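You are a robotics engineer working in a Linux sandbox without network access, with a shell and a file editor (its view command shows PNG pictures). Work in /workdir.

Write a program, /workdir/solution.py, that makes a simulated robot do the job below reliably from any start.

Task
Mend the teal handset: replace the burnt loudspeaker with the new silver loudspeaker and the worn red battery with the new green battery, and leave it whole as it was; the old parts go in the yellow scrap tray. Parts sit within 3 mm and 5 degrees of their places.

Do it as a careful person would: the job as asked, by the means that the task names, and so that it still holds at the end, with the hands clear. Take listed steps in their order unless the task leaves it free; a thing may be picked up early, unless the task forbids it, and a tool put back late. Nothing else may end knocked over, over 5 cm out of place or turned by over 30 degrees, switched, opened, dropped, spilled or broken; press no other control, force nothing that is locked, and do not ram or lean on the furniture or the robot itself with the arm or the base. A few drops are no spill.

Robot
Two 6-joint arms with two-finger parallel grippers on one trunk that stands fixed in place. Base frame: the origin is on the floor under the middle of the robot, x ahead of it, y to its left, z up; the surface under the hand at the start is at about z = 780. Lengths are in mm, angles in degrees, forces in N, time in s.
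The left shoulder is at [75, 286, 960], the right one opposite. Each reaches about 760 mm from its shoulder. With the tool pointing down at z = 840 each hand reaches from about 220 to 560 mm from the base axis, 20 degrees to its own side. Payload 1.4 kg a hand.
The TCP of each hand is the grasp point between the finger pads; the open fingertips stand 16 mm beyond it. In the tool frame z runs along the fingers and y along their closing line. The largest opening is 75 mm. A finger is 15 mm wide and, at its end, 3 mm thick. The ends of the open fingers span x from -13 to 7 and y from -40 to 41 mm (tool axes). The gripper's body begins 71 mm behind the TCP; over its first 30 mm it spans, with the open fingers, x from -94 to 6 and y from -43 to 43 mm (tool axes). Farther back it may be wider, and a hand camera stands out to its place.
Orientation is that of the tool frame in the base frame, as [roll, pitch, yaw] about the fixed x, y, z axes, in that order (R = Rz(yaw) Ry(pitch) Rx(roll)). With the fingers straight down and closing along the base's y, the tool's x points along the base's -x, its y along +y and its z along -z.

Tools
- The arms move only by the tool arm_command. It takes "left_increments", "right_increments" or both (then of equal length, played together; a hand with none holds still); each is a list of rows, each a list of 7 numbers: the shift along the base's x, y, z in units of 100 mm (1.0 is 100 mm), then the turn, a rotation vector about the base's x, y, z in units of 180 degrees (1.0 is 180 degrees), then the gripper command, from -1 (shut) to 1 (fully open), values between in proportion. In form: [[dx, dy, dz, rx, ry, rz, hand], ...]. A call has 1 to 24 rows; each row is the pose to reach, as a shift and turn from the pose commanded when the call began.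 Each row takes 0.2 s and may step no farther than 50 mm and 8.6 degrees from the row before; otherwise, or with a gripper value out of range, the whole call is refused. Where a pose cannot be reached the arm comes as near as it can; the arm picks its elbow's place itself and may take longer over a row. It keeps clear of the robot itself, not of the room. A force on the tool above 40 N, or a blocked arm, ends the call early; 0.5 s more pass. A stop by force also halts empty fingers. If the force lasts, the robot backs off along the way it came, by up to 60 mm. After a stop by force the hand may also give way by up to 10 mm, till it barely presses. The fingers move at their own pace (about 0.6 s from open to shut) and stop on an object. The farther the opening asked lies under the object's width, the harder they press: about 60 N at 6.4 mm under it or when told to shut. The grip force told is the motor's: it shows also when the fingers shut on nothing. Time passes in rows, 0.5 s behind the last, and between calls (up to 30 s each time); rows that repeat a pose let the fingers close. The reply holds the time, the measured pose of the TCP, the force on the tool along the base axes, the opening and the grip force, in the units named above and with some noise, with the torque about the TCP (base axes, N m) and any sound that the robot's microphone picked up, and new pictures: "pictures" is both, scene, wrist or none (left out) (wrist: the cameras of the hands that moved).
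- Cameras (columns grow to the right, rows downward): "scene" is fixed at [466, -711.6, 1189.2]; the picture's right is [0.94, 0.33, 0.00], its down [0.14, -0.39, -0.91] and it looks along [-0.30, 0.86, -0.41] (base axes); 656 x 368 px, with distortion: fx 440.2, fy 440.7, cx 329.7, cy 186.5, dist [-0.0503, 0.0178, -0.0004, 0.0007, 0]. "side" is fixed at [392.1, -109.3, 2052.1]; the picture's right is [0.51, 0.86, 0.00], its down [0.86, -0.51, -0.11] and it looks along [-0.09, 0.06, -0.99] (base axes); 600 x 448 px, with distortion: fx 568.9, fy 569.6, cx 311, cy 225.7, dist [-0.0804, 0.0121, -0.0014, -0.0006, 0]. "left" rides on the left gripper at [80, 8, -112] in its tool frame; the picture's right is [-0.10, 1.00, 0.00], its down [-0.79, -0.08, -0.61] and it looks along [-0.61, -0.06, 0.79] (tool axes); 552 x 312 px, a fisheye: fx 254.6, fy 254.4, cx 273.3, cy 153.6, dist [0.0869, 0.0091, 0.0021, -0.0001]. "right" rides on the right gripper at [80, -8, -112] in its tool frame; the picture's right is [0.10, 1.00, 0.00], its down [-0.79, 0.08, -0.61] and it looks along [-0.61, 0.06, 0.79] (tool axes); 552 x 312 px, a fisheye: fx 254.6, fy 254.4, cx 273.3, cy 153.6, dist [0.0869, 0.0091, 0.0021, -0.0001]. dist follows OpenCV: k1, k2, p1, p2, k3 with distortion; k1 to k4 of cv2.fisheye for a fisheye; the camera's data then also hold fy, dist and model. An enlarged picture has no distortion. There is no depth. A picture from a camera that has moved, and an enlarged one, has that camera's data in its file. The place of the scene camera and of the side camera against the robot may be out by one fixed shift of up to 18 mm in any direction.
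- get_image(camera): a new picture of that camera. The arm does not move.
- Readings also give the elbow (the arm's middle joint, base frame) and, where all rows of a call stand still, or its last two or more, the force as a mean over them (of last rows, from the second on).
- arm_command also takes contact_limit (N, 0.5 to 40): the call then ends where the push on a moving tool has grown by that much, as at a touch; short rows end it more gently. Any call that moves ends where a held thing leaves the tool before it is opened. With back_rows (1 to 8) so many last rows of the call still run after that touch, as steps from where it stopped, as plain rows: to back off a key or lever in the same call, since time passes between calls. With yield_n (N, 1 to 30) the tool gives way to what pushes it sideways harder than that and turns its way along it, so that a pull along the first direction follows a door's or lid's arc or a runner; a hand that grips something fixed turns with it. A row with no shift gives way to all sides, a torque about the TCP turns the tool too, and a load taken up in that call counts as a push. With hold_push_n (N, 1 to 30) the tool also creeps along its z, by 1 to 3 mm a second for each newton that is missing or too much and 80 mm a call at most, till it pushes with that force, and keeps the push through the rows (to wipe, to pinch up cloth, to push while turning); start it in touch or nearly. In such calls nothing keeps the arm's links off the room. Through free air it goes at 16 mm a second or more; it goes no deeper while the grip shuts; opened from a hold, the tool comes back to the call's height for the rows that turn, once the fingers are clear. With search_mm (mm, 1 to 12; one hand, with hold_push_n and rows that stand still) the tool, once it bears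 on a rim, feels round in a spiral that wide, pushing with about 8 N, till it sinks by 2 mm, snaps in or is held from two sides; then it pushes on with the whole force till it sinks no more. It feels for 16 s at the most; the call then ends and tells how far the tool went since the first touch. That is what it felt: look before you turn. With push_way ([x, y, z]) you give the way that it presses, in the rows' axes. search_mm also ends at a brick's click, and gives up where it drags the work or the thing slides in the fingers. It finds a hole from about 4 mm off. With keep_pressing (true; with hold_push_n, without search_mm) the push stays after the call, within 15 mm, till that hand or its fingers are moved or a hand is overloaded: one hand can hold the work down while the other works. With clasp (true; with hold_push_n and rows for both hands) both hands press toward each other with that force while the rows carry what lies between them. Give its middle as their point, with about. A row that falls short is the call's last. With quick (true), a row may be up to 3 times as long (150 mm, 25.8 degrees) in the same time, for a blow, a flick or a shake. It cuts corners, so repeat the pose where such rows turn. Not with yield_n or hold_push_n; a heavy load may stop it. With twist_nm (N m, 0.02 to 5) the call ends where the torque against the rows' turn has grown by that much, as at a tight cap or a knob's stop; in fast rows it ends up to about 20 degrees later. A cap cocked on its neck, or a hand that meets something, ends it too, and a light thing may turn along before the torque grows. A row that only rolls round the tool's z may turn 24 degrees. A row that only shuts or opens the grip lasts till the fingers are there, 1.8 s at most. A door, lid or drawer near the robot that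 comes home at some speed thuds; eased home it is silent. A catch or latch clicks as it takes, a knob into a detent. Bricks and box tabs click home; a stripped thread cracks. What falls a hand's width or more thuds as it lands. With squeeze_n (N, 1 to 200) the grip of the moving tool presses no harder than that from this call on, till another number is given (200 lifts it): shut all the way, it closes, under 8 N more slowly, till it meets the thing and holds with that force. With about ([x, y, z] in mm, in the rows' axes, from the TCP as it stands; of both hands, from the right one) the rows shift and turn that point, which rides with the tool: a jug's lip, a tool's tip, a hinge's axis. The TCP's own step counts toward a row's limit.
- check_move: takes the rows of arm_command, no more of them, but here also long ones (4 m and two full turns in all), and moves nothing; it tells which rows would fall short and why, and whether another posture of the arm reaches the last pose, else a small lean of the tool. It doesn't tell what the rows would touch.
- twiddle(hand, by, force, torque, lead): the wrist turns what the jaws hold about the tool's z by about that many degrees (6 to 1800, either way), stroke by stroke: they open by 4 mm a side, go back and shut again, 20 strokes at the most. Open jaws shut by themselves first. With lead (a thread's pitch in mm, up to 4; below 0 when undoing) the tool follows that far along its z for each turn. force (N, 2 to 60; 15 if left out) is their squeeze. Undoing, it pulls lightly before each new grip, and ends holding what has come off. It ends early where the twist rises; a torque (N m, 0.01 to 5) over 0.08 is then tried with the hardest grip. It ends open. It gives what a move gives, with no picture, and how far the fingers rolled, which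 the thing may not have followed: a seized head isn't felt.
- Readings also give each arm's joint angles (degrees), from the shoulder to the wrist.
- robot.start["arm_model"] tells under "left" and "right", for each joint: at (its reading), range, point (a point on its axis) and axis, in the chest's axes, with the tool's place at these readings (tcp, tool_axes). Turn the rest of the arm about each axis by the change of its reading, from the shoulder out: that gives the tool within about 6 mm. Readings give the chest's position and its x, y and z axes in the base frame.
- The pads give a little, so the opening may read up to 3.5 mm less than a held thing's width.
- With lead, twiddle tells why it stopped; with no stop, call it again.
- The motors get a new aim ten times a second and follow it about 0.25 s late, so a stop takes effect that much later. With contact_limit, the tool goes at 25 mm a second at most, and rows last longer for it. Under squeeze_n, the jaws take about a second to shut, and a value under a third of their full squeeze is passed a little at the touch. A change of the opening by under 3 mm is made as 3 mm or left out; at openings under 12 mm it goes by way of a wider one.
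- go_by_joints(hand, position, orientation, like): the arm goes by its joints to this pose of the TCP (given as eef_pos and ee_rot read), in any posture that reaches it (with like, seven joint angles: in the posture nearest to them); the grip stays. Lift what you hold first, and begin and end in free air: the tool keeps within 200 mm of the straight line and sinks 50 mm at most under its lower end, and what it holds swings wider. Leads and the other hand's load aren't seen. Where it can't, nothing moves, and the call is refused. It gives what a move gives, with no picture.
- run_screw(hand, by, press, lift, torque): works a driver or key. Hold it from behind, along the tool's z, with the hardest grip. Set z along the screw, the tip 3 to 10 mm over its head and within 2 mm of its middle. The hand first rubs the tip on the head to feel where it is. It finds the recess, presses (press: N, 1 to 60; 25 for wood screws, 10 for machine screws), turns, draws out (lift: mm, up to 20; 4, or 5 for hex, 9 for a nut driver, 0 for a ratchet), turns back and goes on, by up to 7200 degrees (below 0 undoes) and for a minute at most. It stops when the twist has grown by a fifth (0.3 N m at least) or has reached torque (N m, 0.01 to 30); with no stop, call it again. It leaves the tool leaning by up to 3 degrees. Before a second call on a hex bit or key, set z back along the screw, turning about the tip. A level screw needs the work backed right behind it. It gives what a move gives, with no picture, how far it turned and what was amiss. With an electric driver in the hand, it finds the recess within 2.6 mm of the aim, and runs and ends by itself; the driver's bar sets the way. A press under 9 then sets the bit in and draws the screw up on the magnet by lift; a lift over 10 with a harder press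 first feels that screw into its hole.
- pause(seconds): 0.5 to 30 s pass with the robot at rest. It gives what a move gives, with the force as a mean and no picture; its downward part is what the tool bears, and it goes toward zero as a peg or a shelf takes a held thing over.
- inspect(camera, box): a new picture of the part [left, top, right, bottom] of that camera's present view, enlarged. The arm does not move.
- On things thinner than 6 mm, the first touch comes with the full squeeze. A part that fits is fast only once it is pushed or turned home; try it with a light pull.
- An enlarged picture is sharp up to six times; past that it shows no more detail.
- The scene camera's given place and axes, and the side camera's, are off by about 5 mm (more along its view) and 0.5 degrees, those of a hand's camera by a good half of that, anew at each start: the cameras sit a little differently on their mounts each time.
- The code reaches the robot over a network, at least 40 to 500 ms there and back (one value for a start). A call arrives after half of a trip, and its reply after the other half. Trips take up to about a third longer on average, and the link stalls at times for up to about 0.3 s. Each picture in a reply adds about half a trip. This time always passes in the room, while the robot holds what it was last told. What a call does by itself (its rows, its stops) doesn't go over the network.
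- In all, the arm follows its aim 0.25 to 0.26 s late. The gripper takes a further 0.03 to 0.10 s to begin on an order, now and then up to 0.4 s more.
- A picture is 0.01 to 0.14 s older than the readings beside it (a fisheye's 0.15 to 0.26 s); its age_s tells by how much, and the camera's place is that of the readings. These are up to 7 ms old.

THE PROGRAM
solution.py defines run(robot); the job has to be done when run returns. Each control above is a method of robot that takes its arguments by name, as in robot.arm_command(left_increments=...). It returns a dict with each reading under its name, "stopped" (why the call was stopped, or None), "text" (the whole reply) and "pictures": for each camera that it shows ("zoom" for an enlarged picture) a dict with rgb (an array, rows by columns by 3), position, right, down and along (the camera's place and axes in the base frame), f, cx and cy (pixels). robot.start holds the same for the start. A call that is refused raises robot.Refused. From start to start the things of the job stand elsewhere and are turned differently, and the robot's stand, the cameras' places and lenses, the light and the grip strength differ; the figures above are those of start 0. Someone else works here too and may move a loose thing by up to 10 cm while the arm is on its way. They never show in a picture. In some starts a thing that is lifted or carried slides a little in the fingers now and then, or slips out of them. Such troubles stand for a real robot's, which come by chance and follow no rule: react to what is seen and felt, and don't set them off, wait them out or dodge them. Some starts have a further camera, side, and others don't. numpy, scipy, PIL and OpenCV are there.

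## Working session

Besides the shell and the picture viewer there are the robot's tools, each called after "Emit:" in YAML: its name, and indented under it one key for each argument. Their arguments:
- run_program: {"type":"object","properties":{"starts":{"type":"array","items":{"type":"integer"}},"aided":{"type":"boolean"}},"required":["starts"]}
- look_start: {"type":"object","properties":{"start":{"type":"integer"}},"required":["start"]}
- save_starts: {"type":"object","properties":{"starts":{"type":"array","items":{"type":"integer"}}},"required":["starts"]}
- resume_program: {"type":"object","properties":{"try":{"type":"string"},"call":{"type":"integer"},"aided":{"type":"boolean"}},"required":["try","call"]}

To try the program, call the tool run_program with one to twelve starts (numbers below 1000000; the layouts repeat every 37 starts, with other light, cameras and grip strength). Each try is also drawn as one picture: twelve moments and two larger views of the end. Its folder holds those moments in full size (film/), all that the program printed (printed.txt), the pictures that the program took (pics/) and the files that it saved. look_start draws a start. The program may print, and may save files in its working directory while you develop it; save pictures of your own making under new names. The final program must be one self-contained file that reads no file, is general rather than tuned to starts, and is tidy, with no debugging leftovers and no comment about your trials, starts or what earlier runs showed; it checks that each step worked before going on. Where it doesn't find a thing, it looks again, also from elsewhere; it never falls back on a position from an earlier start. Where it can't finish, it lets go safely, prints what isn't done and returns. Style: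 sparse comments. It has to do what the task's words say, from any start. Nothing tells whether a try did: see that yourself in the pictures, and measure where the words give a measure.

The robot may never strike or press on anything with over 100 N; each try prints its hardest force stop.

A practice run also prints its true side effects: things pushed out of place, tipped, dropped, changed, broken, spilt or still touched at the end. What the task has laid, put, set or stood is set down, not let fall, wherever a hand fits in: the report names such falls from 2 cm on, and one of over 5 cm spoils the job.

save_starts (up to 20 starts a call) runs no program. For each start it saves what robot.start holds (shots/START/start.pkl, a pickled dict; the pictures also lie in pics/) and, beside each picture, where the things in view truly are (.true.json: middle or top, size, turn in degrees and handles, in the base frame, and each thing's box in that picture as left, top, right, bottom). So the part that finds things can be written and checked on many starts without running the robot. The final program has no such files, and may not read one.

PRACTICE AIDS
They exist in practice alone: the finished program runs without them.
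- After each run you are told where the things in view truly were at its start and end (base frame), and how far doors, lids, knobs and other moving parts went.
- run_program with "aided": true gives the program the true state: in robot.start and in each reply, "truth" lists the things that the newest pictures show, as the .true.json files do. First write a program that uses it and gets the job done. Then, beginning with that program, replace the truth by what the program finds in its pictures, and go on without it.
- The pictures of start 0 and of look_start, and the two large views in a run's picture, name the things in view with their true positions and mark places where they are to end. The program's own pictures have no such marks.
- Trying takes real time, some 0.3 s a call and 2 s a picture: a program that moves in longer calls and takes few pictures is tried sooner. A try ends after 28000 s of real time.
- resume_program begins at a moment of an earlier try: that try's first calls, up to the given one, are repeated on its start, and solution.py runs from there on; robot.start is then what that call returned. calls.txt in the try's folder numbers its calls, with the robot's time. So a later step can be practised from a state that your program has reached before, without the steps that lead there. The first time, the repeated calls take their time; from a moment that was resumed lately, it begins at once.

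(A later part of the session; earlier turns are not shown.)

View /workdir/pics/m1.png

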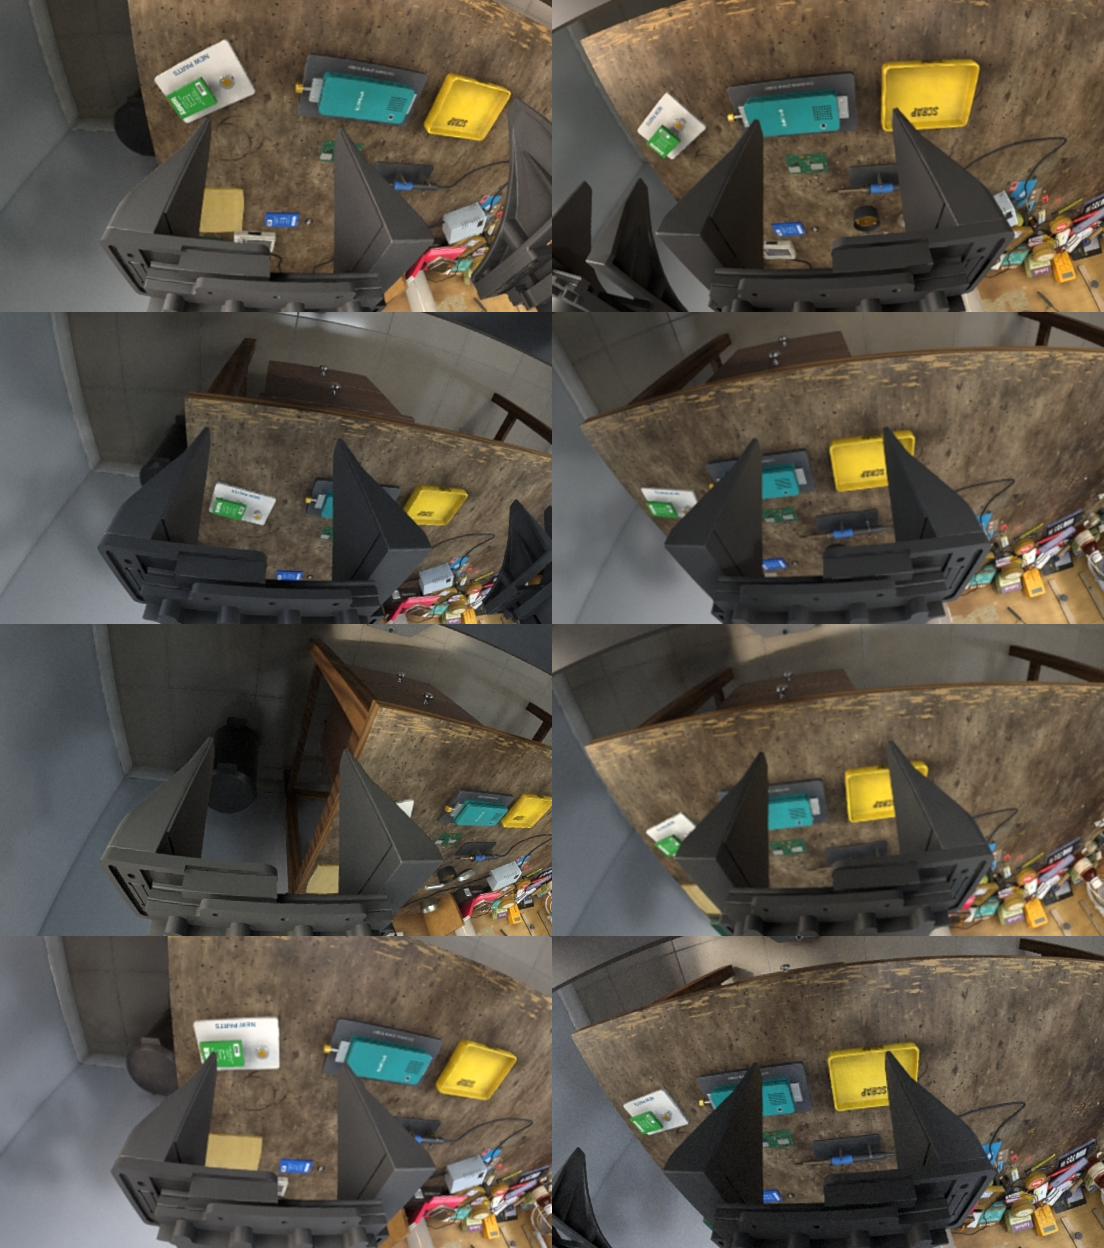

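View /workdir/pics/m2.png

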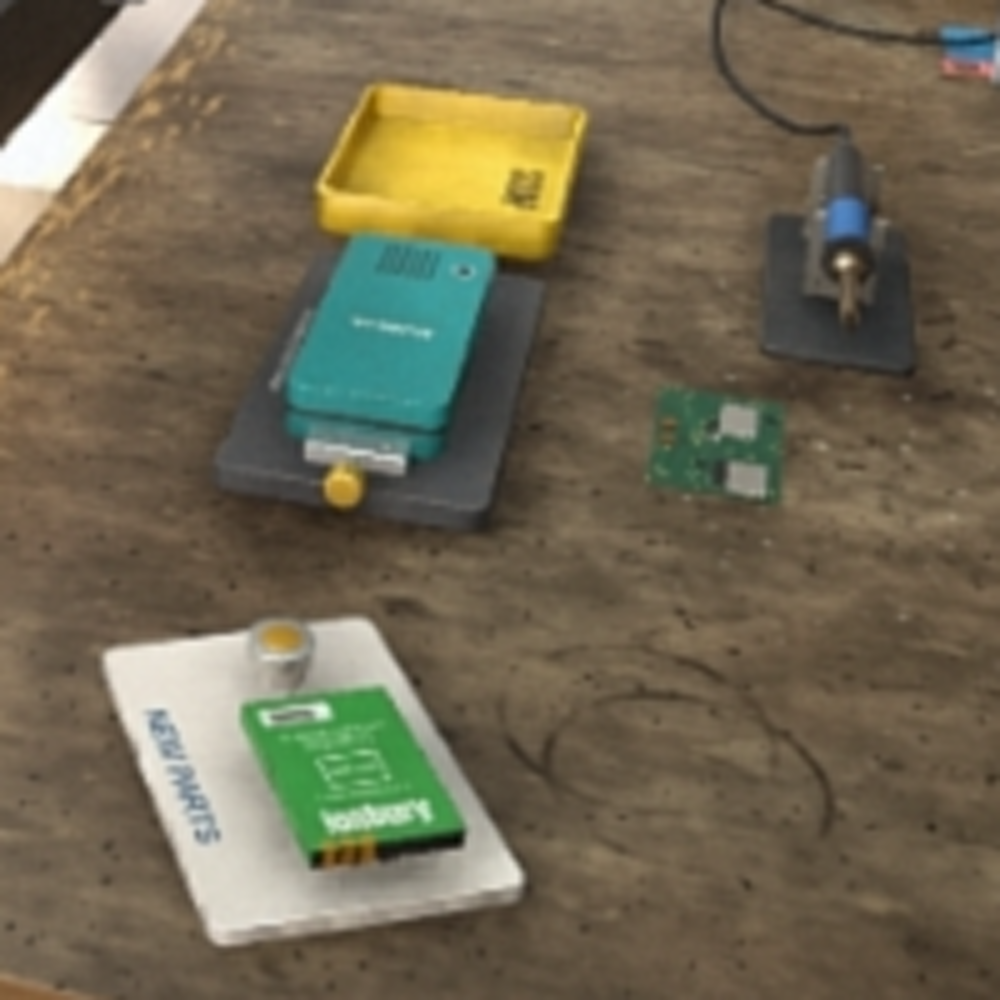

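```bash
cd /workdir; cat > solution.py <<'E'
import numpy as np, pickle
from scipy.spatial.transform import Rotation as Ro
def run(robot):
    s=robot.start
    print(s.get('truth'))
    r=robot.inspect(camera='scene',box=[360,185,460,265]); print(r['text']); print({k:(v if k!='rgb' else v.shape) for k,v in r['pictures']['zoom'].items()})
    r=robot.inspect(camera='scene',box=[345,265,445,345])
    r=robot.inspect(camera='right',box=[290,40,440,140]);print({k:(v if k!='rgb' else v.shape) for k,v in r['pictures']['zoom'].items()})
    r=robot.inspect(camera='right',box=[140,30,270,130])
    r=robot.inspect(camera='right',box=[0,0,552,312]);print({k:(v if k!='rgb' else v.shape) for k,v in r['pictures']['zoom'].items()})
    # left away
    rows=[[0,0.2*(i+1),0,0,0,0,1] for i in range(10)]
    r=robot.arm_command(left_increments=rows); print(r['text'])
    p=np.array(r['right_eef_pos']); d=(np.array([360,0,880])-p)/100
    rows=[list(d*(i+1)/10)+[0,0,0,1] for i in range(10)]
    r=robot.arm_command(right_increments=rows,pictures='both'); print(r['text']); print(r.get('truth'))
    r=robot.inspect(camera='right',box=[160,60,400,220]);print({k:(v if k!='rgb' else v.shape) for k,v in r['pictures']['zoom'].items()})
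    r=robot.inspect(camera='scene',box=[340,130,480,265])
E
```

```text
(no output)
```

Emit:
run_program:
  starts: [0]
  aided: true

```text
start 0: the program ran to its end; ended at 7 s after 9 calls; force stops 0; side effects: none; picture: runs/002_start0/film.png
truly, at the start (base frame, mm): silver loudspeaker middle [360.0, -188.0, 797.0], turned -60.0 degrees; green battery middle [389.0, -238.0, 797.0], turned -60.0 degrees; teal handset middle [360.0, 0.0, 797.0], turned -90.0 degrees; inner frame middle [360.0, 0.0, 805.0], turned -90.0 degrees; teal cover middle [360.0, 0.0, 809.0], turned -90.0 degrees; yellow scrap tray top [355.0, 190.0, 784.0], turned -90.0 degrees; steel phone holder middle [360.0, 0.0, 789.0], turned -90.0 degrees; spares block middle [373.0, -222.0, 787.0], turned -60.0 degrees; yellow scrap tray middle [355.0, 190.0, 790.0], turned -90.0 degrees; speaker board middle [475.0, 0.0, 781.0], turned -90.0 degrees; soldering iron middle [515.0, 126.0, 811.0], turned 0.0 degrees; iron rest middle [515.0, 135.0, 800.0], turned -90.0 degrees; brass wool middle [625.0, 100.0, 794.0]; brass wool pot middle [625.0, 100.0, 795.0], turned -90.0 degrees; yellow cloth middle [661.0, -234.0, 783.0], its own corners [[580.0, -162.0, 787.0], [590.0, -309.0, 783.0], [737.0, -304.0, 784.0], [724.0, -161.0, 783.0]], 100% lying open; spare battery middle [672.0, -75.0, 782.0], turned 94.0 degrees
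truly, at the end (base frame, mm): silver loudspeaker middle [360.0, -188.0, 797.0], turned -60.0 degrees; green battery middle [389.0, -238.0, 797.0], turned -60.0 degrees; teal handset middle [360.0, 0.0, 797.0], turned -90.0 degrees; inner frame middle [360.0, 0.0, 805.0], turned -90.0 degrees; teal cover middle [360.0, 0.0, 809.0], turned -90.0 degrees; yellow scrap tray top [355.0, 190.0, 784.0], turned -90.0 degrees; steel phone holder middle [360.0, 0.0, 789.0], turned -90.0 degrees; speaker board middle [475.0, 0.0, 781.0], turned -90.0 degrees; yellow scrap tray middle [355.0, 190.0, 790.0], turned -90.0 degrees; soldering iron middle [515.0, 126.0, 811.0], turned 0.0 degrees; iron rest middle [515.0, 135.0, 800.0], turned -90.0 degrees; spares block middle [373.0, -222.0, 787.0], turned -60.0 degrees; brass wool middle [625.0, 100.0, 794.0]; brass wool pot middle [625.0, 100.0, 795.0], turned -90.0 degrees; new speaker middle [675.0, -15.0, 782.0], turned -90.0 degrees; spare battery middle [672.0, -75.0, 782.0], turned 94.0 degrees
truly, parts that move: station heat knob turns from -120 (shut) to 120 (open) degrees: -120 at the start, -120 to -120 on the way, -120 at the end
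'centre': [360.0, -188.0, 797.0], 'size': [20.0, 20.0, 6.0], 'yaw': -60.0, 'tilt': 0, 'foot_top_z': [794.0, 800.0]}, {'name': 'green battery', 'centre': [389.0, -238.0, 797.0], 'size': [61.0, 42.0, 6.0], 'yaw': -60.0, 'tilt': 0, 'foot_top_z': [794.0, 800.0]}, {'name': 'teal handset', 'centre': [360.0, 0.0, 797.0], 'size': [126.0, 54.0, 9.0], 'yaw': -90.0, 'tilt': 0, 'foot_top_z': [792.0, 801.0]}, {'name': 'inner frame', 'centre': [360.0, 0.0, 805.0], 'size': [126.0, 54.0, 12.0], 'yaw': -90.0, 'tilt': 0, 'foot_top_z': [799.0, 811.0]}, {'name': 'teal cover', 'centre': [360.0, 0.0, 809.0], 'size': [127.0, 55.0, 9.0], 'yaw': -90.0, 'tilt': 0, 'foot_top_z': [804.0, 813.0]}, {'name': 'yellow scrap tray', 'top': [355.0, 190.0, 784.0], 'size': [124.0, 94.0], 'yaw': -90.0}, {'name': 'steel phone holder', 'centre': [360.0, 0.0, 789.0], 'size': [175.0, 90.0, 19.0], 'yaw': -90.0, 'tilt': 0, 'foot_top_z': [780.0, 799.0]}, {'name': 'speaker board', 'centre': [475.0, 0.0, 781.0], 'size': [70.0, 44.0, 2.0], 'yaw': -90.0, 'tilt': 0, 'foot_top_z': [780.0, 782.0]}, {'name': 'yellow scrap tray', 'centre': [355.0, 190.0, 790.0], 'size': [130.0, 100.0, 20.0], 'yaw': -90.0, 'tilt': 0, 'foot_top_z': [780.0, 800.0]}, {'name': 'soldering iron', 'centre': [515.0, 126.0, 811.0], 'size': [18.0, 18.0, 190.0], 'yaw': 0.0, 'tilt': 90, 'foot_top_z': [799.0, 823.0]}, {'name': 'iron rest', 'centre': [515.0, 135.0, 800.0], 'size': [128.0, 54.0, 40.0], 'yaw': -90.0, 'tilt': 0, 'foot_top_z': [780.0, 820.0]}, {'name': 'spares block', 'centre': [373.0, -222.0, 787.0], 'size': [119.0, 83.0, 14.0], 'yaw': -60.0, 'tilt': 0, 'foot_top_z': [780.0, 794.0]}, {'name': 'brass wool', 'centre': [625.0, 100.0, 794.0], 'corners': [[646.0, 92.0, 796.0], [628.0, 122.0, 797.0], [604.0, 108.0, 796.0], [622.0, 78.0, 797.0]], 'top_z':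 804.0}, {'name': 'brass wool pot', 'centre': [625.0, 100.0, 795.0], 'size': [56.0, 53.0, 30.0], 'yaw': -90.0, 'tilt': 0, 'foot_top_z': [780.0, 810.0]}, {'name': 'new speaker', 'centre': [675.0, -15.0, 782.0], 'size': [19.0, 19.0, 4.0], 'yaw': -90.0, 'tilt': 0, 'foot_top_z': [780.0, 784.0]}, {'name': 'spare battery', 'centre': [672.0, -75.0, 782.0], 'size': [71.0, 48.0, 5.0], 'yaw': 94.0, 'tilt': 0, 'foot_top_z': [780.0, 785.0]}]
{'position': array([280.4,  -7.3, 991.3]), 'right': array([-1.029e-01,  9.947e-01, -8.000e-04]), 'down': array([0.7876, 0.0819, 0.6108]), 'along': array([ 0.6075,  0.0622, -0.7918]), 'f': 533.8, 'cx': 258.6, 'cy': 308.7, 'age_s': 0.203, 'rgb': (552, 552, 3)}
```

```bash
cd /workdir; ls -R runs | head -60; cat runs/002_start0/calls.txt; grep -v "^\[{" runs/002_start0/printed.txt | cut -c1-400
```

```text
runs:
002_start0

runs/002_start0:
calls.txt
film
film.png
pics
printed.txt
solution.py

runs/002_start0/film:
00_0s.png
01_0s.png
02_0s.png
03_6s.png
04_6s.png
05_6s.png
06_6s.png
07_6s.png
08_6s.png
09_7s.png
10_7s.png
11_7s.png

runs/002_start0/pics:
000_left.json
000_left.png
000_right.json
000_right.png
000_scene.json
000_scene.png
000_side.json
000_side.png
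001_zoom.json
001_zoom.png
002_zoom.json
002_zoom.png
003_zoom.json
003_zoom.png
004_zoom.json
004_zoom.png
005_zoom.json
005_zoom.png
007_right.json
007_right.png
007_scene.json
007_scene.png
008_zoom.json
008_zoom.png
009_zoom.json
009_zoom.png
1 0.1 s inspect
2 0.3 s inspect
3 0.4 s inspect
4 0.6 s inspect
5 0.8 s inspect
6 3.4 s arm_command
7 6.0 s arm_command
8 6.3 s inspect
9 6.5 s inspect
4.64 times; it has an f, cx and cy of its own
{'position': array([ 466. , -711.6, 1189.2]), 'right': array([0.9429, 0.333 , 0.    ]), 'down': array([ 0.1366, -0.3867, -0.912 ]), 'along': array([-0.3037,  0.86  , -0.4101]), 'f': 2043.7, 'cx': -46.5, 'cy': 6.9, 'age_s': 0.02, 'rgb': (373, 656, 3)}
{'position': array([ 223.7, -144.9, 1108.4]), 'right': array([-0.1003,  0.995 , -0.0028]), 'down': array([0.7865, 0.081 , 0.6122]), 'along': array([ 0.6094,  0.0592, -0.7907]), 'f': 779.0, 'cx': -51.4, 'cy': 502.4, 'age_s': 0.212, 'rgb': (552, 552, 3)}
{'position': array([ 223.7, -144.9, 1108.4]), 'right': array([-0.1003,  0.995 , -0.0028]), 'down': array([0.7865, 0.081 , 0.6122]), 'along': array([ 0.6094,  0.0592, -0.7907]), 'f': 157.5, 'cx': 270.6, 'cy': 272.7, 'age_s': 0.218, 'rgb': (552, 552, 3)}
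t: 3.4
left_eef_pos: [266.5, 269.9, 997.0]
left_ee_rot: [179.5, 0.3, 180.0]
left_wrist_force: [0.1, -0.1, 0.5]
left_wrist_torque: [-0.01, -0.03, 0.04]
left_opening: 75.0
left_finger_force: 0.0
left_joint angles: [7.2, -4.4, 0.0, 104.9, 79.3, 90.5, 7.2]
left_elbow: [59.9, 299.8, 1222.8]
right_eef_pos: [304.5, -137.4, 997.5]
right_ee_rot: [-179.9, 0.1, -179.8]
right_wrist_force: [0.7, -0.8, 0.8]
right_wrist_torque: [-0.03, -0.01, -0.01]
right_opening: 75.0
right_finger_force: 0.2
right_joint angles: [29.5, 13.1, 0.0, 85.9, 80.9, 90.2, 29.3]
right_elbow: [130.1, -260.9, 1217.1]
left joints allow a turn about the tool's z of: [130.0, -120.0]
chest position: [0.2, 0.0, 960.0]
chest axes: [[1.0, 0.0, 0.0], [0.0, 1.0, 0.0], [0.0, 0.0, 1.0]]
t: 6.0
left_eef_pos: [266.4, 269.9, 997.0]
left_ee_rot: [179.5, 0.3, 180.0]
left_wrist_force: [0.7, 0.6, 0.0]
left_wrist_torque: [0.02, -0.01, 0.04]
left_opening: 75.0
left_finger_force: 0.1
left_joint angles: [7.2, -4.4, 0.0, 104.9, 79.3, 90.5, 7.2]
left_elbow: [59.9, 299.8, 1222.8]
right_eef_pos: [361.0, 0.9, 880.6]
right_ee_rot: [180.0, 0.0, -179.7]
right_wrist_force: [2.6, 1.6, 0.6]
right_wrist_torque: [-0.01, 0.01, 0.03]
right_opening: 75.0
right_finger_force: 0.0
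right_joint angles: [41.1, 45.1, 0.0, 64.5, 70.4, 90.0, 40.8]
right_elbow: [216.0, -163.9, 1146.0]
right joints allow a turn about the tool's z of: [70.0, -160.0]
chest position: [0.2, 0.0, 960.0]
chest axes: [[1.0, 0.0, 0.0], [0.0, 1.0, 0.0], [0.0, 0.0, 1.0]]
{'position': array([280.4,  -7.3, 991.3]), 'right': array([-1.029e-01,  9.947e-01, -8.000e-04]), 'down': array([0.7876, 0.0819, 0.6108]), 'along': array([ 0.6075,  0.0622, -0.7918]), 'f': 533.8, 'cx': 258.6, 'cy': 308.7, 'age_s': 0.203, 'rgb': (552, 552, 3)}
```

View /workdir/runs/002_start0/pics/001_zoom.png

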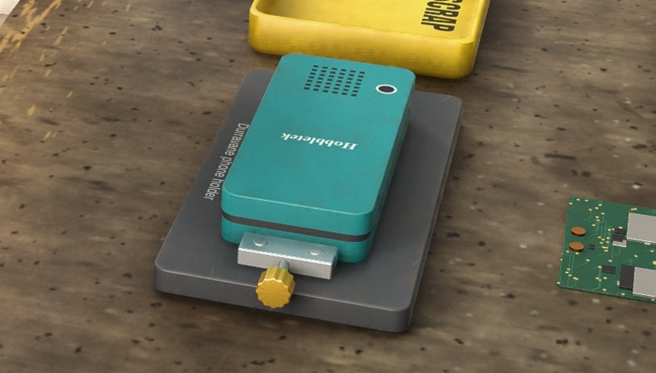

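View /workdir/runs/002_start0/pics/002_zoom.png

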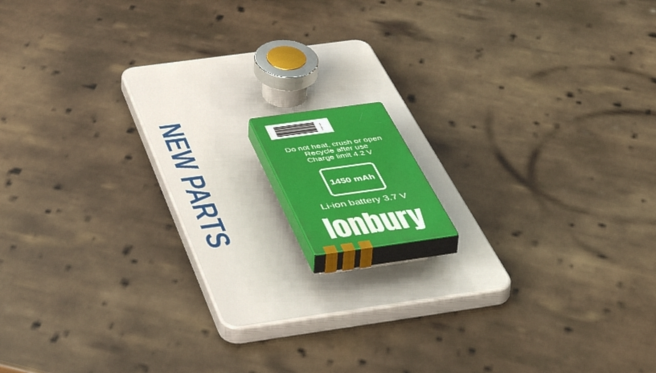

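View /workdir/runs/002_start0/pics/008_zoom.png

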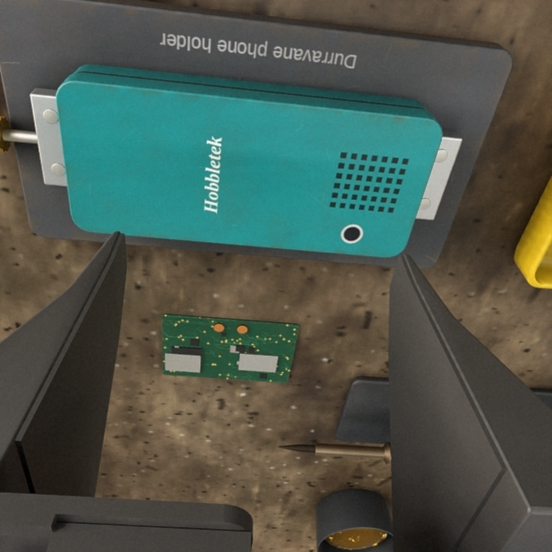

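View /workdir/runs/002_start0/pics/007_right.png

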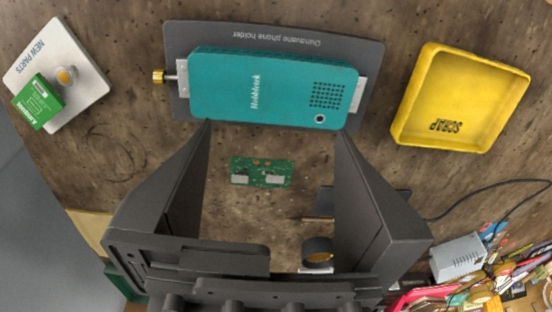

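View /workdir/runs/002_start0/film.png

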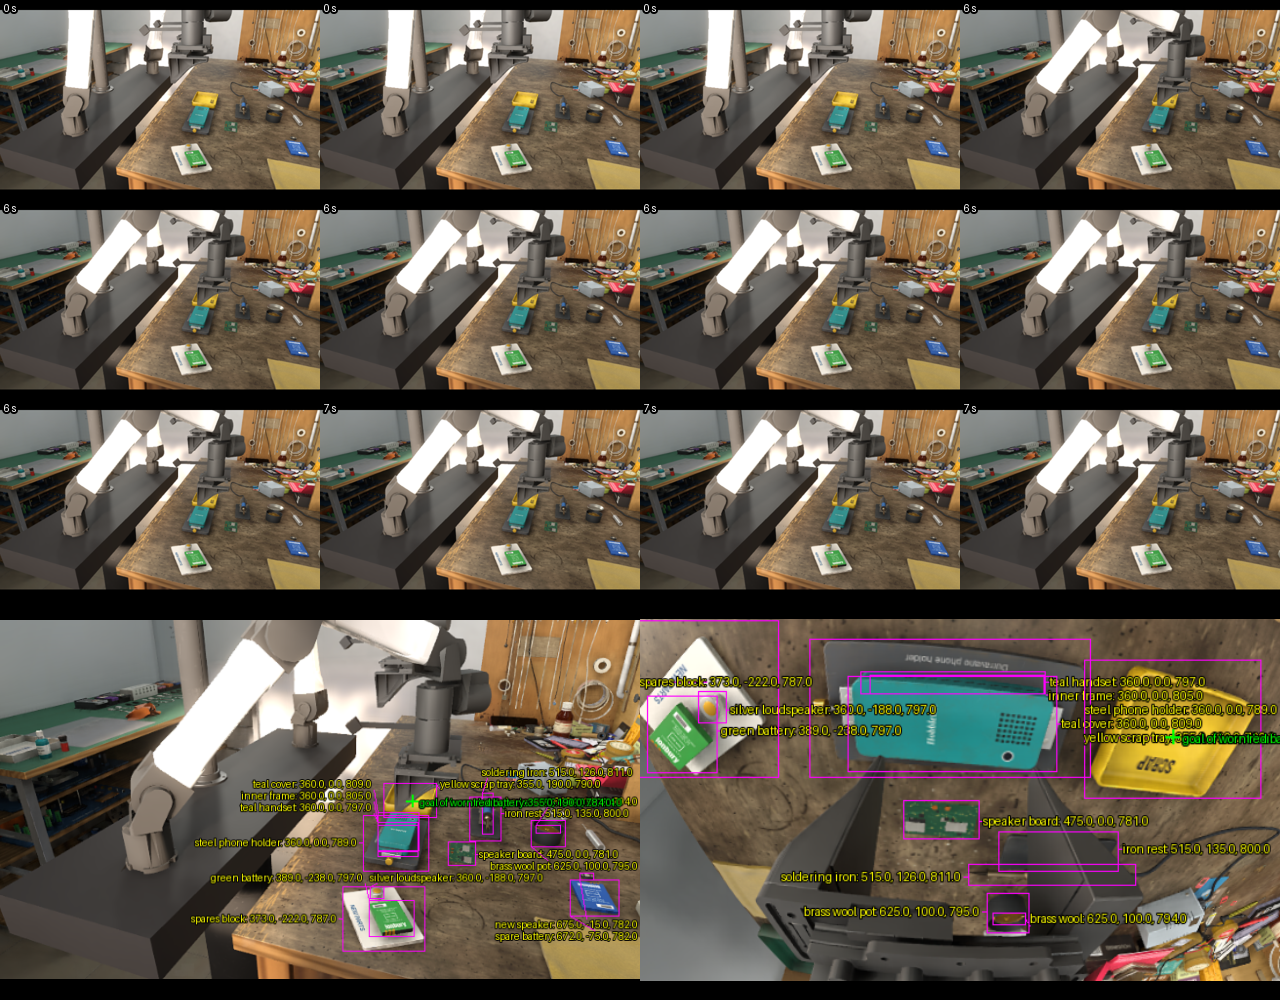

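```bash
cd /workdir; cat > camtool.py <<'E'
import pickle, numpy as np
from scipy.spatial.transform import Rotation as Ro
np.set_printoptions(precision=3,suppress=True,linewidth=160)
for s in range(8):
    d=pickle.load(open(f'shots/{s}/start.pkl','rb'))
    for h in ('left','right'):
        R=Ro.from_euler('xyz',d[h+'_ee_rot'],degrees=True).as_matrix(); p=np.array(d[h+'_eef_pos'])
        c=d['pictures'][h]
        print(s,h,R.T@(c['position']-p),R.T@c['right'],R.T@c['along'],c['f'],c['cx'],c['cy'],c['dist'])
E
python3 camtool.py
```

```text
0 left [  78.636    7.419 -111.862] [-0.097  0.995 -0.   ] [-0.608 -0.059  0.792] 254.6 273.3 153.6 [ 0.087  0.009  0.002 -0.   ]
0 right [  80.732   -7.411 -111.028] [0.096 0.995 0.001] [-0.608  0.058  0.792] 254.6 273.3 153.6 [ 0.087  0.009  0.002 -0.   ]
1 left [  78.522    7.231 -111.976] [-0.097  0.995  0.001] [-0.61  -0.061  0.79 ] 254.6 273.3 153.6 [ 0.087  0.009  0.002 -0.   ]
1 right [  80.834   -7.371 -110.951] [0.097 0.995 0.   ] [-0.609  0.059  0.791] 254.6 273.3 153.6 [ 0.087  0.009  0.002 -0.   ]
2 left [  81.226    7.384 -111.653] [-0.1    0.995 -0.   ] [-0.609 -0.061  0.791] 254.6 273.3 153.6 [ 0.087  0.009  0.002 -0.   ]
2 right [  79.271   -7.941 -111.185] [ 0.096  0.995 -0.001] [-0.61  0.06  0.79] 254.6 273.3 153.6 [ 0.087  0.009  0.002 -0.   ]
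3 left [  79.313    6.978 -111.538] [-0.099  0.995  0.001] [-0.608 -0.061  0.791] 254.6 273.3 153.6 [ 0.087  0.009  0.002 -0.   ]
3 right [  80.413   -7.272 -111.126] [0.097 0.995 0.001] [-0.608  0.059  0.792] 254.6 273.3 153.6 [ 0.087  0.009  0.002 -0.   ]
4 left [  78.324    7.563 -111.774] [-0.097  0.995 -0.001] [-0.609 -0.059  0.791] 254.6 273.3 153.6 [ 0.087  0.009  0.002 -0.   ]
4 right [  80.696   -7.666 -110.993] [ 0.099  0.995 -0.001] [-0.609  0.061  0.791] 254.6 273.3 153.6 [ 0.087  0.009  0.002 -0.   ]
5 left [  81.5      6.959 -111.975] [-0.098  0.995 -0.   ] [-0.609 -0.06   0.791] 254.6 273.3 153.6 [ 0.087  0.009  0.002 -0.   ]
5 right [  78.914   -7.482 -110.941] [ 0.097  0.995 -0.   ] [-0.609  0.06   0.791] 254.6 273.3 153.6 [ 0.087  0.009  0.002 -0.   ]
6 left [  80.428    8.212 -110.686] [-0.098  0.995 -0.   ] [-0.608 -0.059  0.792] 254.6 273.3 153.6 [ 0.087  0.009  0.002 -0.   ]
6 right [  79.715   -8.374 -110.93 ] [ 0.098  0.995 -0.002] [-0.609  0.061  0.791] 254.6 273.3 153.6 [ 0.087  0.009  0.002 -0.   ]
7 left [  81.108    8.974 -111.866] [-0.097  0.995 -0.   ] [-0.61  -0.059  0.79 ] 254.6 273.3 153.6 [ 0.087  0.009  0.002 -0.   ]
7 right [  79.38    -8.619 -110.818] [0.099 0.995 0.   ] [-0.608  0.06   0.791] 254.6 273.3 153.6 [ 0.087  0.009  0.002 -0.   ]
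```

```bash
cd /workdir; cat > solution.py <<'E'
import numpy as np, pickle
def run(robot):
    # finger study
    for g in (1,0.5,0,-0.5,-1):
        r=robot.arm_command(right_increments=[[0,0,0,0,0,0,g]]*3); print(g,r['right_opening'],r['right_finger_force'])
        r=robot.inspect(camera='right',box=[190,90,360,200])
    r=robot.inspect(camera='right',box=[250,100,300,150])
    r=robot.inspect(camera='right',box=[230,80,322,172])
    r=robot.arm_command(right_increments=[[0,0,0,0,0,0,1]]*3)
    p=np.array(r['right_eef_pos']); d=(np.array([340,-130,870])-p)/100
    rows=[list(d*(i+1)/10)+[0,0,0,1] for i in range(10)]
    r=robot.arm_command(right_increments=rows,pictures='scene'); print(r['text'])
    r=robot.inspect(camera='scene',box=[300,110,460,260])
E
```

```text
(no output)
```

Emit:
run_program:
  starts: [0]
  aided: true

```text
start 0: the program ran to its end; ended at 13 s after 15 calls; force stops 0; side effects: none; picture: runs/003_start0/film.png
truly, at the start (base frame, mm): silver loudspeaker middle [360.0, -188.0, 797.0], turned -60.0 degrees; green battery middle [389.0, -238.0, 797.0], turned -60.0 degrees; teal handset middle [360.0, 0.0, 797.0], turned -90.0 degrees; inner frame middle [360.0, 0.0, 805.0], turned -90.0 degrees; teal cover middle [360.0, 0.0, 809.0], turned -90.0 degrees; yellow scrap tray top [355.0, 190.0, 784.0], turned -90.0 degrees; steel phone holder middle [360.0, 0.0, 789.0], turned -90.0 degrees; spares block middle [373.0, -222.0, 787.0], turned -60.0 degrees; yellow scrap tray middle [355.0, 190.0, 790.0], turned -90.0 degrees; speaker board middle [475.0, 0.0, 781.0], turned -90.0 degrees; soldering iron middle [515.0, 126.0, 811.0], turned 0.0 degrees; iron rest middle [515.0, 135.0, 800.0], turned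 -90.0 degrees; brass wool middle [625.0, 100.0, 794.0]; brass wool pot middle [625.0, 100.0, 795.0], turned -90.0 degrees; yellow cloth middle [661.0, -234.0, 783.0], its own corners [[580.0, -162.0, 787.0], [590.0, -309.0, 783.0], [737.0, -304.0, 784.0], [724.0, -161.0, 783.0]], 100% lying open; spare battery middle [672.0, -75.0, 782.0], turned 94.0 degrees
truly, at the end (base frame, mm): silver loudspeaker middle [360.0, -188.0, 797.0], turned -60.0 degrees; green battery middle [389.0, -238.0, 797.0], turned -60.0 degrees; teal handset middle [360.0, 0.0, 797.0], turned -90.0 degrees; inner frame middle [360.0, 0.0, 805.0], turned -90.0 degrees; teal cover middle [360.0, 0.0, 809.0], turned -90.0 degrees; yellow scrap tray top [355.0, 190.0, 784.0], turned -90.0 degrees; spares block middle [373.0, -222.0, 787.0], turned -60.0 degrees; steel phone holder middle [360.0, 0.0, 789.0], turned -90.0 degrees; speaker board middle [475.0, 0.0, 781.0], turned -90.0 degrees; yellow scrap tray middle [355.0, 190.0, 790.0], turned -90.0 degrees; soldering iron middle [515.0, 126.0, 811.0], turned 0.0 degrees; iron rest middle [515.0, 135.0, 800.0], turned -90.0 degrees; spare battery middle [672.0, -75.0, 782.0], turned 94.0 degrees; yellow cloth middle [661.0, -234.0, 783.0], its own corners [[580.0, -162.0, 787.0], [590.0, -309.0, 783.0], [737.0, -304.0, 784.0], [724.0, -161.0, 783.0]], 100% lying open; new speaker middle [675.0, -15.0, 782.0], turned -90.0 degrees; brass wool middle [625.0, 100.0, 794.0]
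1 75.0 0.2
0.5 56.0 0.0
0 38.0 0.1
-0.5 19.0 0.0
-1 0.0 46.4
t: 12.3
left_eef_pos: [265.2, 68.6, 997.5]
left_ee_rot: [179.9, 0.2, 179.9]
left_wrist_force: [0.2, -0.3, 0.5]
left_wrist_torque: [-0.01, 0.01, 0.01]
left_opening: 75.0
left_finger_force: 0.0
left_joint angles: [43.0, 15.1, 0.0, 83.5, 81.4, 90.2, 42.8]
left_elbow: [124.9, 240.0, 1215.0]
right_eef_pos: [339.4, -131.4, 871.7]
right_ee_rot: [-179.8, 0.1, -179.8]
right_wrist_force: [-0.6, 0.3, 0.6]
right_wrist_torque: [0.03, 0.01, -0.02]
right_opening: 74.5
right_finger_force: 0.1
right_joint angles: [27.6, 24.3, 0.0, 100.0, 55.6, 90.2, 27.5]
right_elbow: [174.1, -240.0, 1201.1]
right joints allow a turn about the tool's z of: [90.0, -150.0]
chest position: [0.2, 0.0, 960.0]
chest axes: [[1.0, 0.0, 0.0], [0.0, 1.0, 0.0], [0.0, 0.0, 1.0]]
```

```bash
cd /workdir; ls runs/003_start0/pics; for i in 002 004 006 008 010 011 012; do cat runs/003_start0/pics/${i}_zoom.json; echo; done; python3 -c "
import cv2, numpy as np
ims=[cv2.imread(f'runs/003_start0/pics/{i:03d}_zoom.png') for i in (2,6,8,10,11,12)]
cv2.imwrite('pics/m1.png',np.vstack([np.hstack(ims[:3]),np.hstack(ims[3:])]))
"
```

```text
000_left.json
000_left.png
000_right.json
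000_right.png
000_scene.json
000_scene.png
000_side.json
000_side.png
002_zoom.json
002_zoom.png
004_zoom.json
004_zoom.png
006_zoom.json
006_zoom.png
009_zoom.json
009_zoom.png
011_zoom.json
011_zoom.png
012_zoom.json
012_zoom.png
013_zoom.json
013_zoom.png
015_scene.json
015_scene.png
016_zoom.json
016_zoom.png
{"position": [223.7, -144.9, 1108.4], "right": [-0.1003, 0.995, -0.0028], "down": [0.7865, 0.081, 0.6122], "along": [0.6094, 0.0592, -0.7907], "f": 791.5, "cx": 269.9, "cy": 304.4, "age_s": 0.223}
{"position": [223.7, -144.9, 1108.3], "right": [-0.1005, 0.9949, -0.0029], "down": [0.7865, 0.0812, 0.6122], "along": [0.6093, 0.0594, -0.7907], "f": 791.5, "cx": 269.9, "cy": 304.4, "age_s": 0.196}
{"position": [223.6, -144.9, 1108.3], "right": [-0.1008, 0.9949, -0.0029], "down": [0.7865, 0.0814, 0.6122], "along": [0.6093, 0.0595, -0.7907], "f": 791.5, "cx": 269.9, "cy": 304.4, "age_s": 0.216}


{"position": [223.6, -144.8, 1108.3], "right": [-0.1011, 0.9949, -0.0029], "down": [0.7865, 0.0817, 0.6121], "along": [0.6092, 0.0596, -0.7907], "f": 791.5, "cx": 269.9, "cy": 304.4, "age_s": 0.223}
{"position": [223.6, -144.8, 1108.3], "right": [-0.1011, 0.9949, -0.0029], "down": [0.7865, 0.0817, 0.6121], "along": [0.6092, 0.0596, -0.7907], "f": 2059.2, "cx": 261.9, "cy": 510.0, "age_s": 0.193}cat: runs/003_start0/pics/008_zoom.json: No such file or directory
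cat: runs/003_start0/pics/010_zoom.json: No such file or directory
[ WARN:0@0.028] global loadsave.cpp:275 findDecoder imread_('runs/003_start0/pics/008_zoom.png'): can't open/read file: check file path/integrity
[ WARN:0@0.028] global loadsave.cpp:275 findDecoder imread_('runs/003_start0/pics/010_zoom.png'): can't open/read file: check file path/integrity
Traceback (most recent call last):
  File "<string>", line 4, in <module>
    cv2.imwrite('pics/m1.png',np.vstack([np.hstack(ims[:3]),np.hstack(ims[3:])]))
                                         ~~~~~~~~~^^^^^^^^^
ValueError: all the input arrays must have same number of dimensions, but the array at index 0 has 3 dimension(s) and the array at index 2 has 1 dimension(s)
```

View /workdir/pics/m1.png

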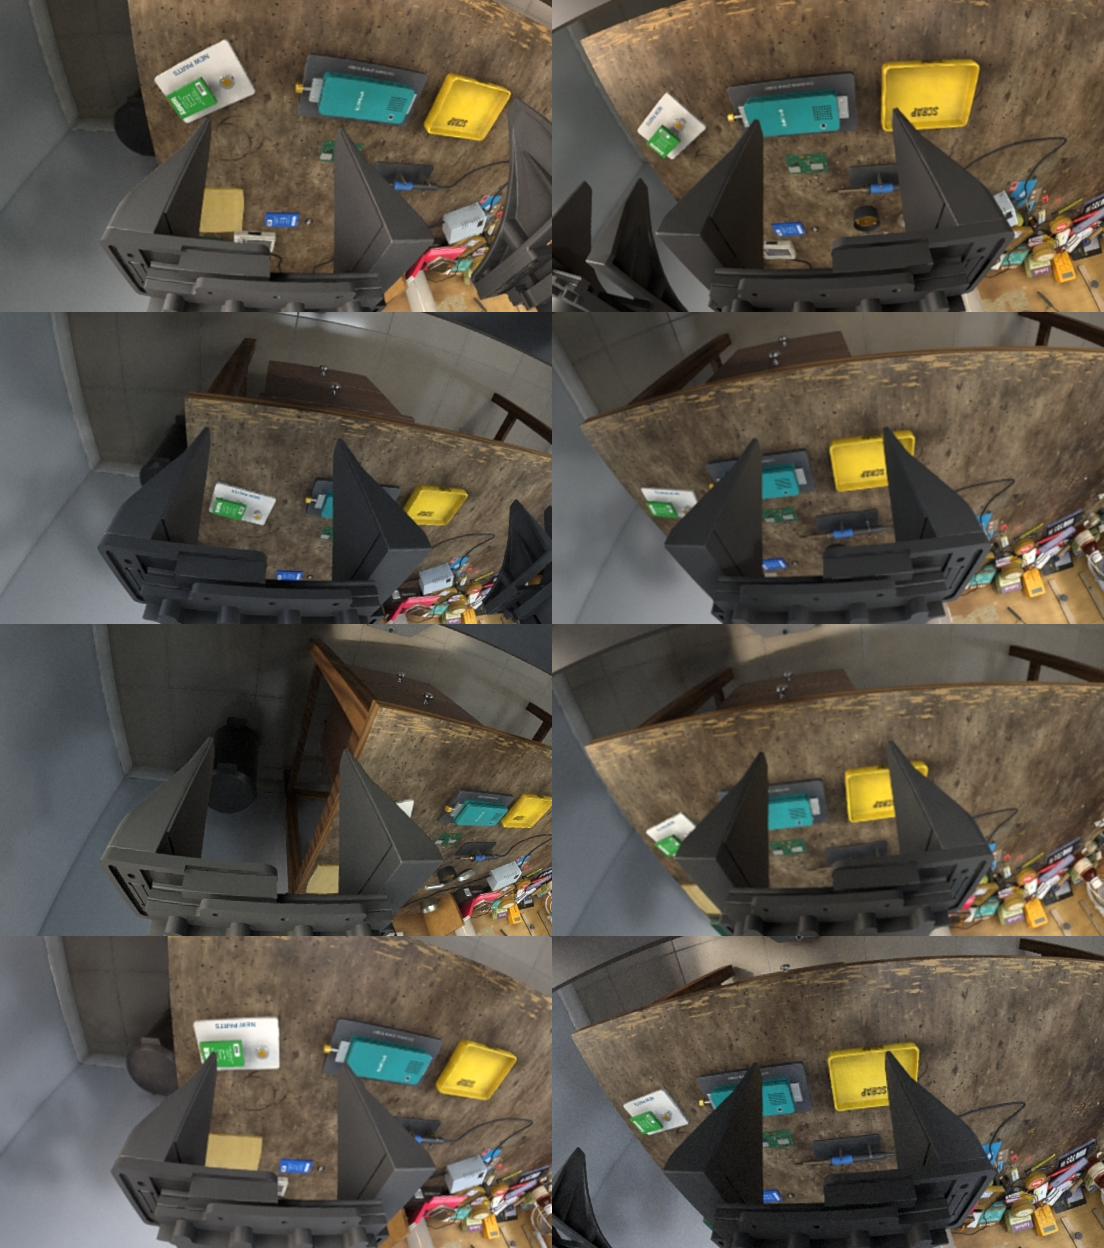

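View /workdir/runs/003_start0/pics/015_zoom.png

```text
The path /workdir/runs/003_start0/pics/015_zoom.png does not exist. Please provide a valid path.
```

```bash
cd /workdir; cat > mont.py <<'E'
#!/usr/bin/env python3
# usage: mont.py out cols cellw file...
import sys, cv2, numpy as np, os
out,cols,w=sys.argv[1],int(sys.argv[2]),int(sys.argv[3])
ims=[]
for f in sys.argv[4:]:
    a=cv2.imread(f)
    if a is None: print('missing',f); continue
    s=w/a.shape[1]
    a=cv2.resize(a,(w,int(round(a.shape[0]*s))),interpolation=cv2.INTER_AREA if s<1 else cv2.INTER_CUBIC)
    cv2.putText(a,os.path.basename(f)[:-4],(3,14),0,0.45,(0,255,255),1)
    ims.append(a)
rows=[]
for i in range(0,len(ims),cols):
    r=ims[i:i+cols]; h=max(a.shape[0] for a in r)
    r=[np.pad(a,((0,h-a.shape[0]),(0,0),(0,0))) for a in r]+[np.zeros((h,w,3),np.uint8)]*(cols-len(r))
    rows.append(np.hstack(r))
cv2.imwrite(out,np.vstack(rows))
E
chmod +x mont.py; P=runs/003_start0/pics; python3 mont.py pics/m1.png 3 460 $P/002_zoom.png $P/006_zoom.png $P/011_zoom.png $P/012_zoom.png $P/013_zoom.png $P/016_zoom.png
```

```text
(no output)
```

View /workdir/pics/m1.png

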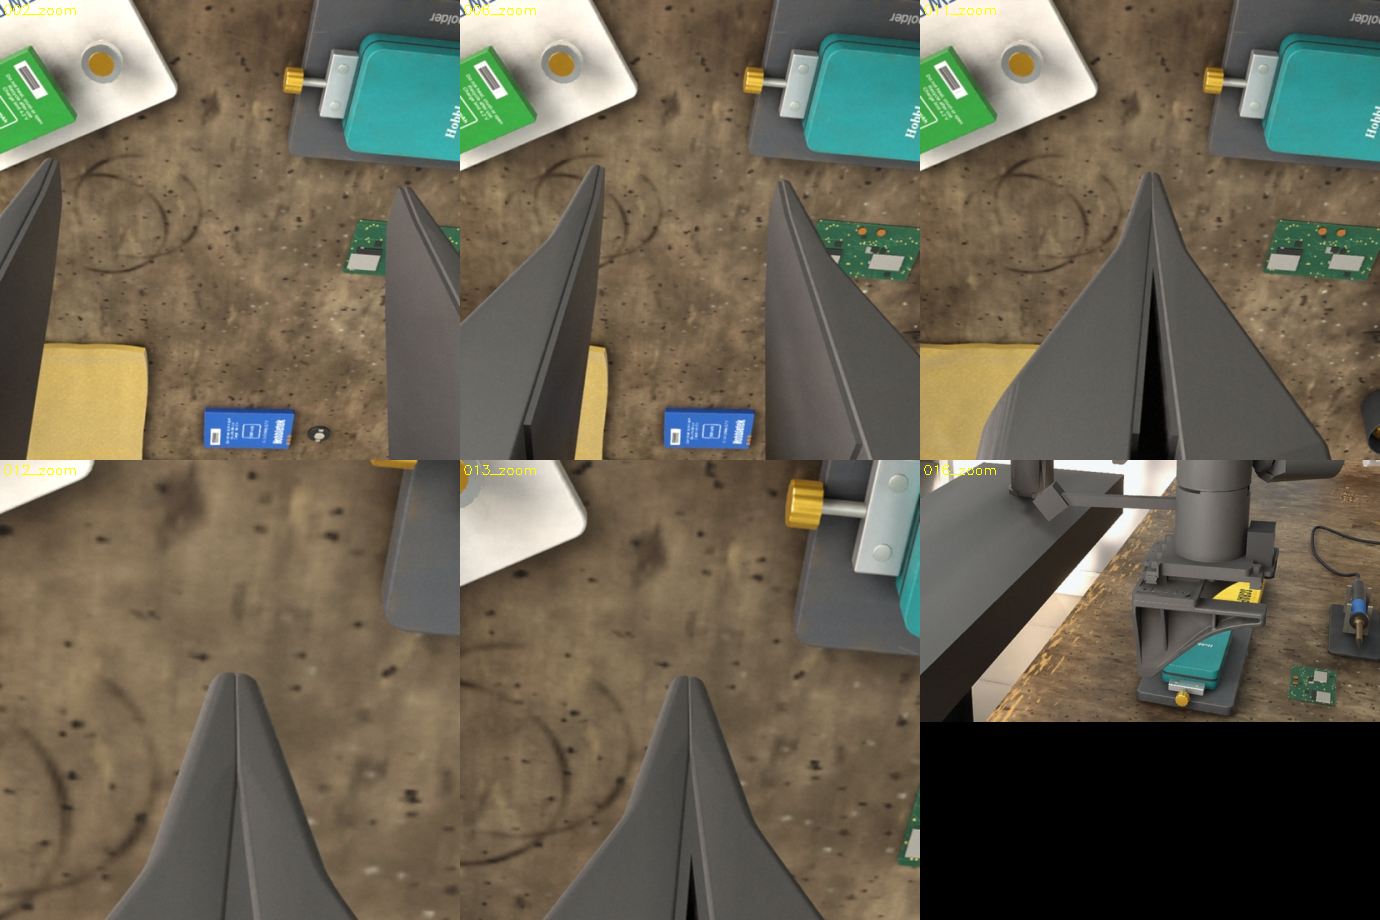

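```bash
mkdir -p /workdir/dev; cd /workdir; cat > dev/lib0.py <<'E'
import numpy as np, cv2, pickle
from scipy.spatial.transform import Rotation as Ro
np.set_printoptions(precision=2, suppress=True, linewidth=160)
DOWN = np.diag([-1.0, 1.0, -1.0])
def rot(v): return Ro.from_rotvec(np.radians(v)).as_matrix()
def rotvec(R): return np.degrees(Ro.from_matrix(R).as_rotvec())
def fish(pic, P):
    C = np.array([pic['right'], pic['down'], pic['along']])
    X = (np.atleast_2d(P) - pic['position']) @ C.T
    r = np.hypot(X[:, 0], X[:, 1]); th = np.arctan2(r, X[:, 2]); k = pic['dist']
    d = th * (1 + k[0]*th**2 + k[1]*th**4 + k[2]*th**6 + k[3]*th**8) / np.maximum(r, 1e-9)
    return np.c_[pic['cx'] + pic['f']*d*X[:, 0], pic['cy'] + pic['fy']*d*X[:, 1]]
class Arm:
    def __init__(s, robot, side):
        s.robot, s.side = robot, side
        s.take(robot.start); s.g = s.opening/37.5-1
        if s.g>0.97: s.g=1
    def take(s, r):
        s.p = np.array(r[s.side + '_eef_pos']); s.R = Ro.from_euler('xyz', r[s.side + '_ee_rot'], degrees=True).as_matrix()
        s.f = np.array(r[s.side + '_wrist_force']); s.opening = r[s.side + '_opening']; s.r = r
        return r
    def shift(s, d, w=(0, 0, 0), g=None, step=35, hold=0, **kw):
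        d, w = np.array(d, float), np.array(w, float)
        if g is not None: s.g = g
        n = max(1, int(np.ceil(max(np.linalg.norm(d)/step, np.linalg.norm(w)/7))))
        n=min(n,24-hold)
        rows = [[*(d*(i+1)/n/100), *(w*(i+1)/n/180), s.g] for i in range(n)]
        rows += [rows[-1]]*hold
        return s.take(s.robot.arm_command(**{s.side + '_increments': [[float(x) for x in r] for r in rows]}, **kw))
    def go(s, p, R=None, n=2, **kw):
        R = s.R if R is None else R
        for i in range(n):
            d = np.array(p) - s.p; w = rotvec(R @ s.R.T)
            if i and np.linalg.norm(d) < .4 and np.linalg.norm(w) < .2: break
            r = s.shift(d, w, **kw)
        return r
    def say(s, tag=''):
        r=s.r; print(tag, 't',r['t'], s.p, rotvec(s.R@DOWN.T), 'F', s.f, 'op', s.opening, r[s.side+'_finger_force'], r['stopped'])
        for l in r['text'].split('\n'):
            if not l.startswith(('left','right','chest','t:')): print('   >',l)
SHOTS=[]
def zoom(robot, cam, box, tag=''):
    r = robot.inspect(camera=cam, box=[float(b) for b in box])
    p=dict(r['pictures']['zoom']); p['tag']=tag; p['cam']=cam
    for h in ('left','right'):
        for k in ('_eef_pos','_ee_rot','_joint angles','_opening'): p[h+k]=r[h+k]
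    SHOTS.append(p)
    return p
def dump():
    pickle.dump(SHOTS,open('shots.pkl','wb'))
E
cat > dev/e1.py <<'E'
def run(robot):
    L,Rr=Arm(robot,'left'),Arm(robot,'right')
    L.go([260,330,990],n=1)
    for yaw,p in [(0,(360,0,900)),(0,(400,0,880)),(0,(330,0,870)),(0,(360,-60,880)),(0,(360,60,880)),(45,(360,0,880)),(90,(360,0,880)),(90,(360,50,880)),(90,(360,80,900)),(90,(320,30,870)),(90,(400,30,870)),(90,(360,0,850)),(135,(360,0,880)),(-45,(360,0,880))]:
        Rr.go(p,rot([0,0,yaw])@DOWN); Rr.say(str(yaw))
        zoom(robot,'right',[130,0,420,210],'v')
    dump()
E
cat dev/lib0.py dev/e1.py > solution.py
```

```text
(no output)
```

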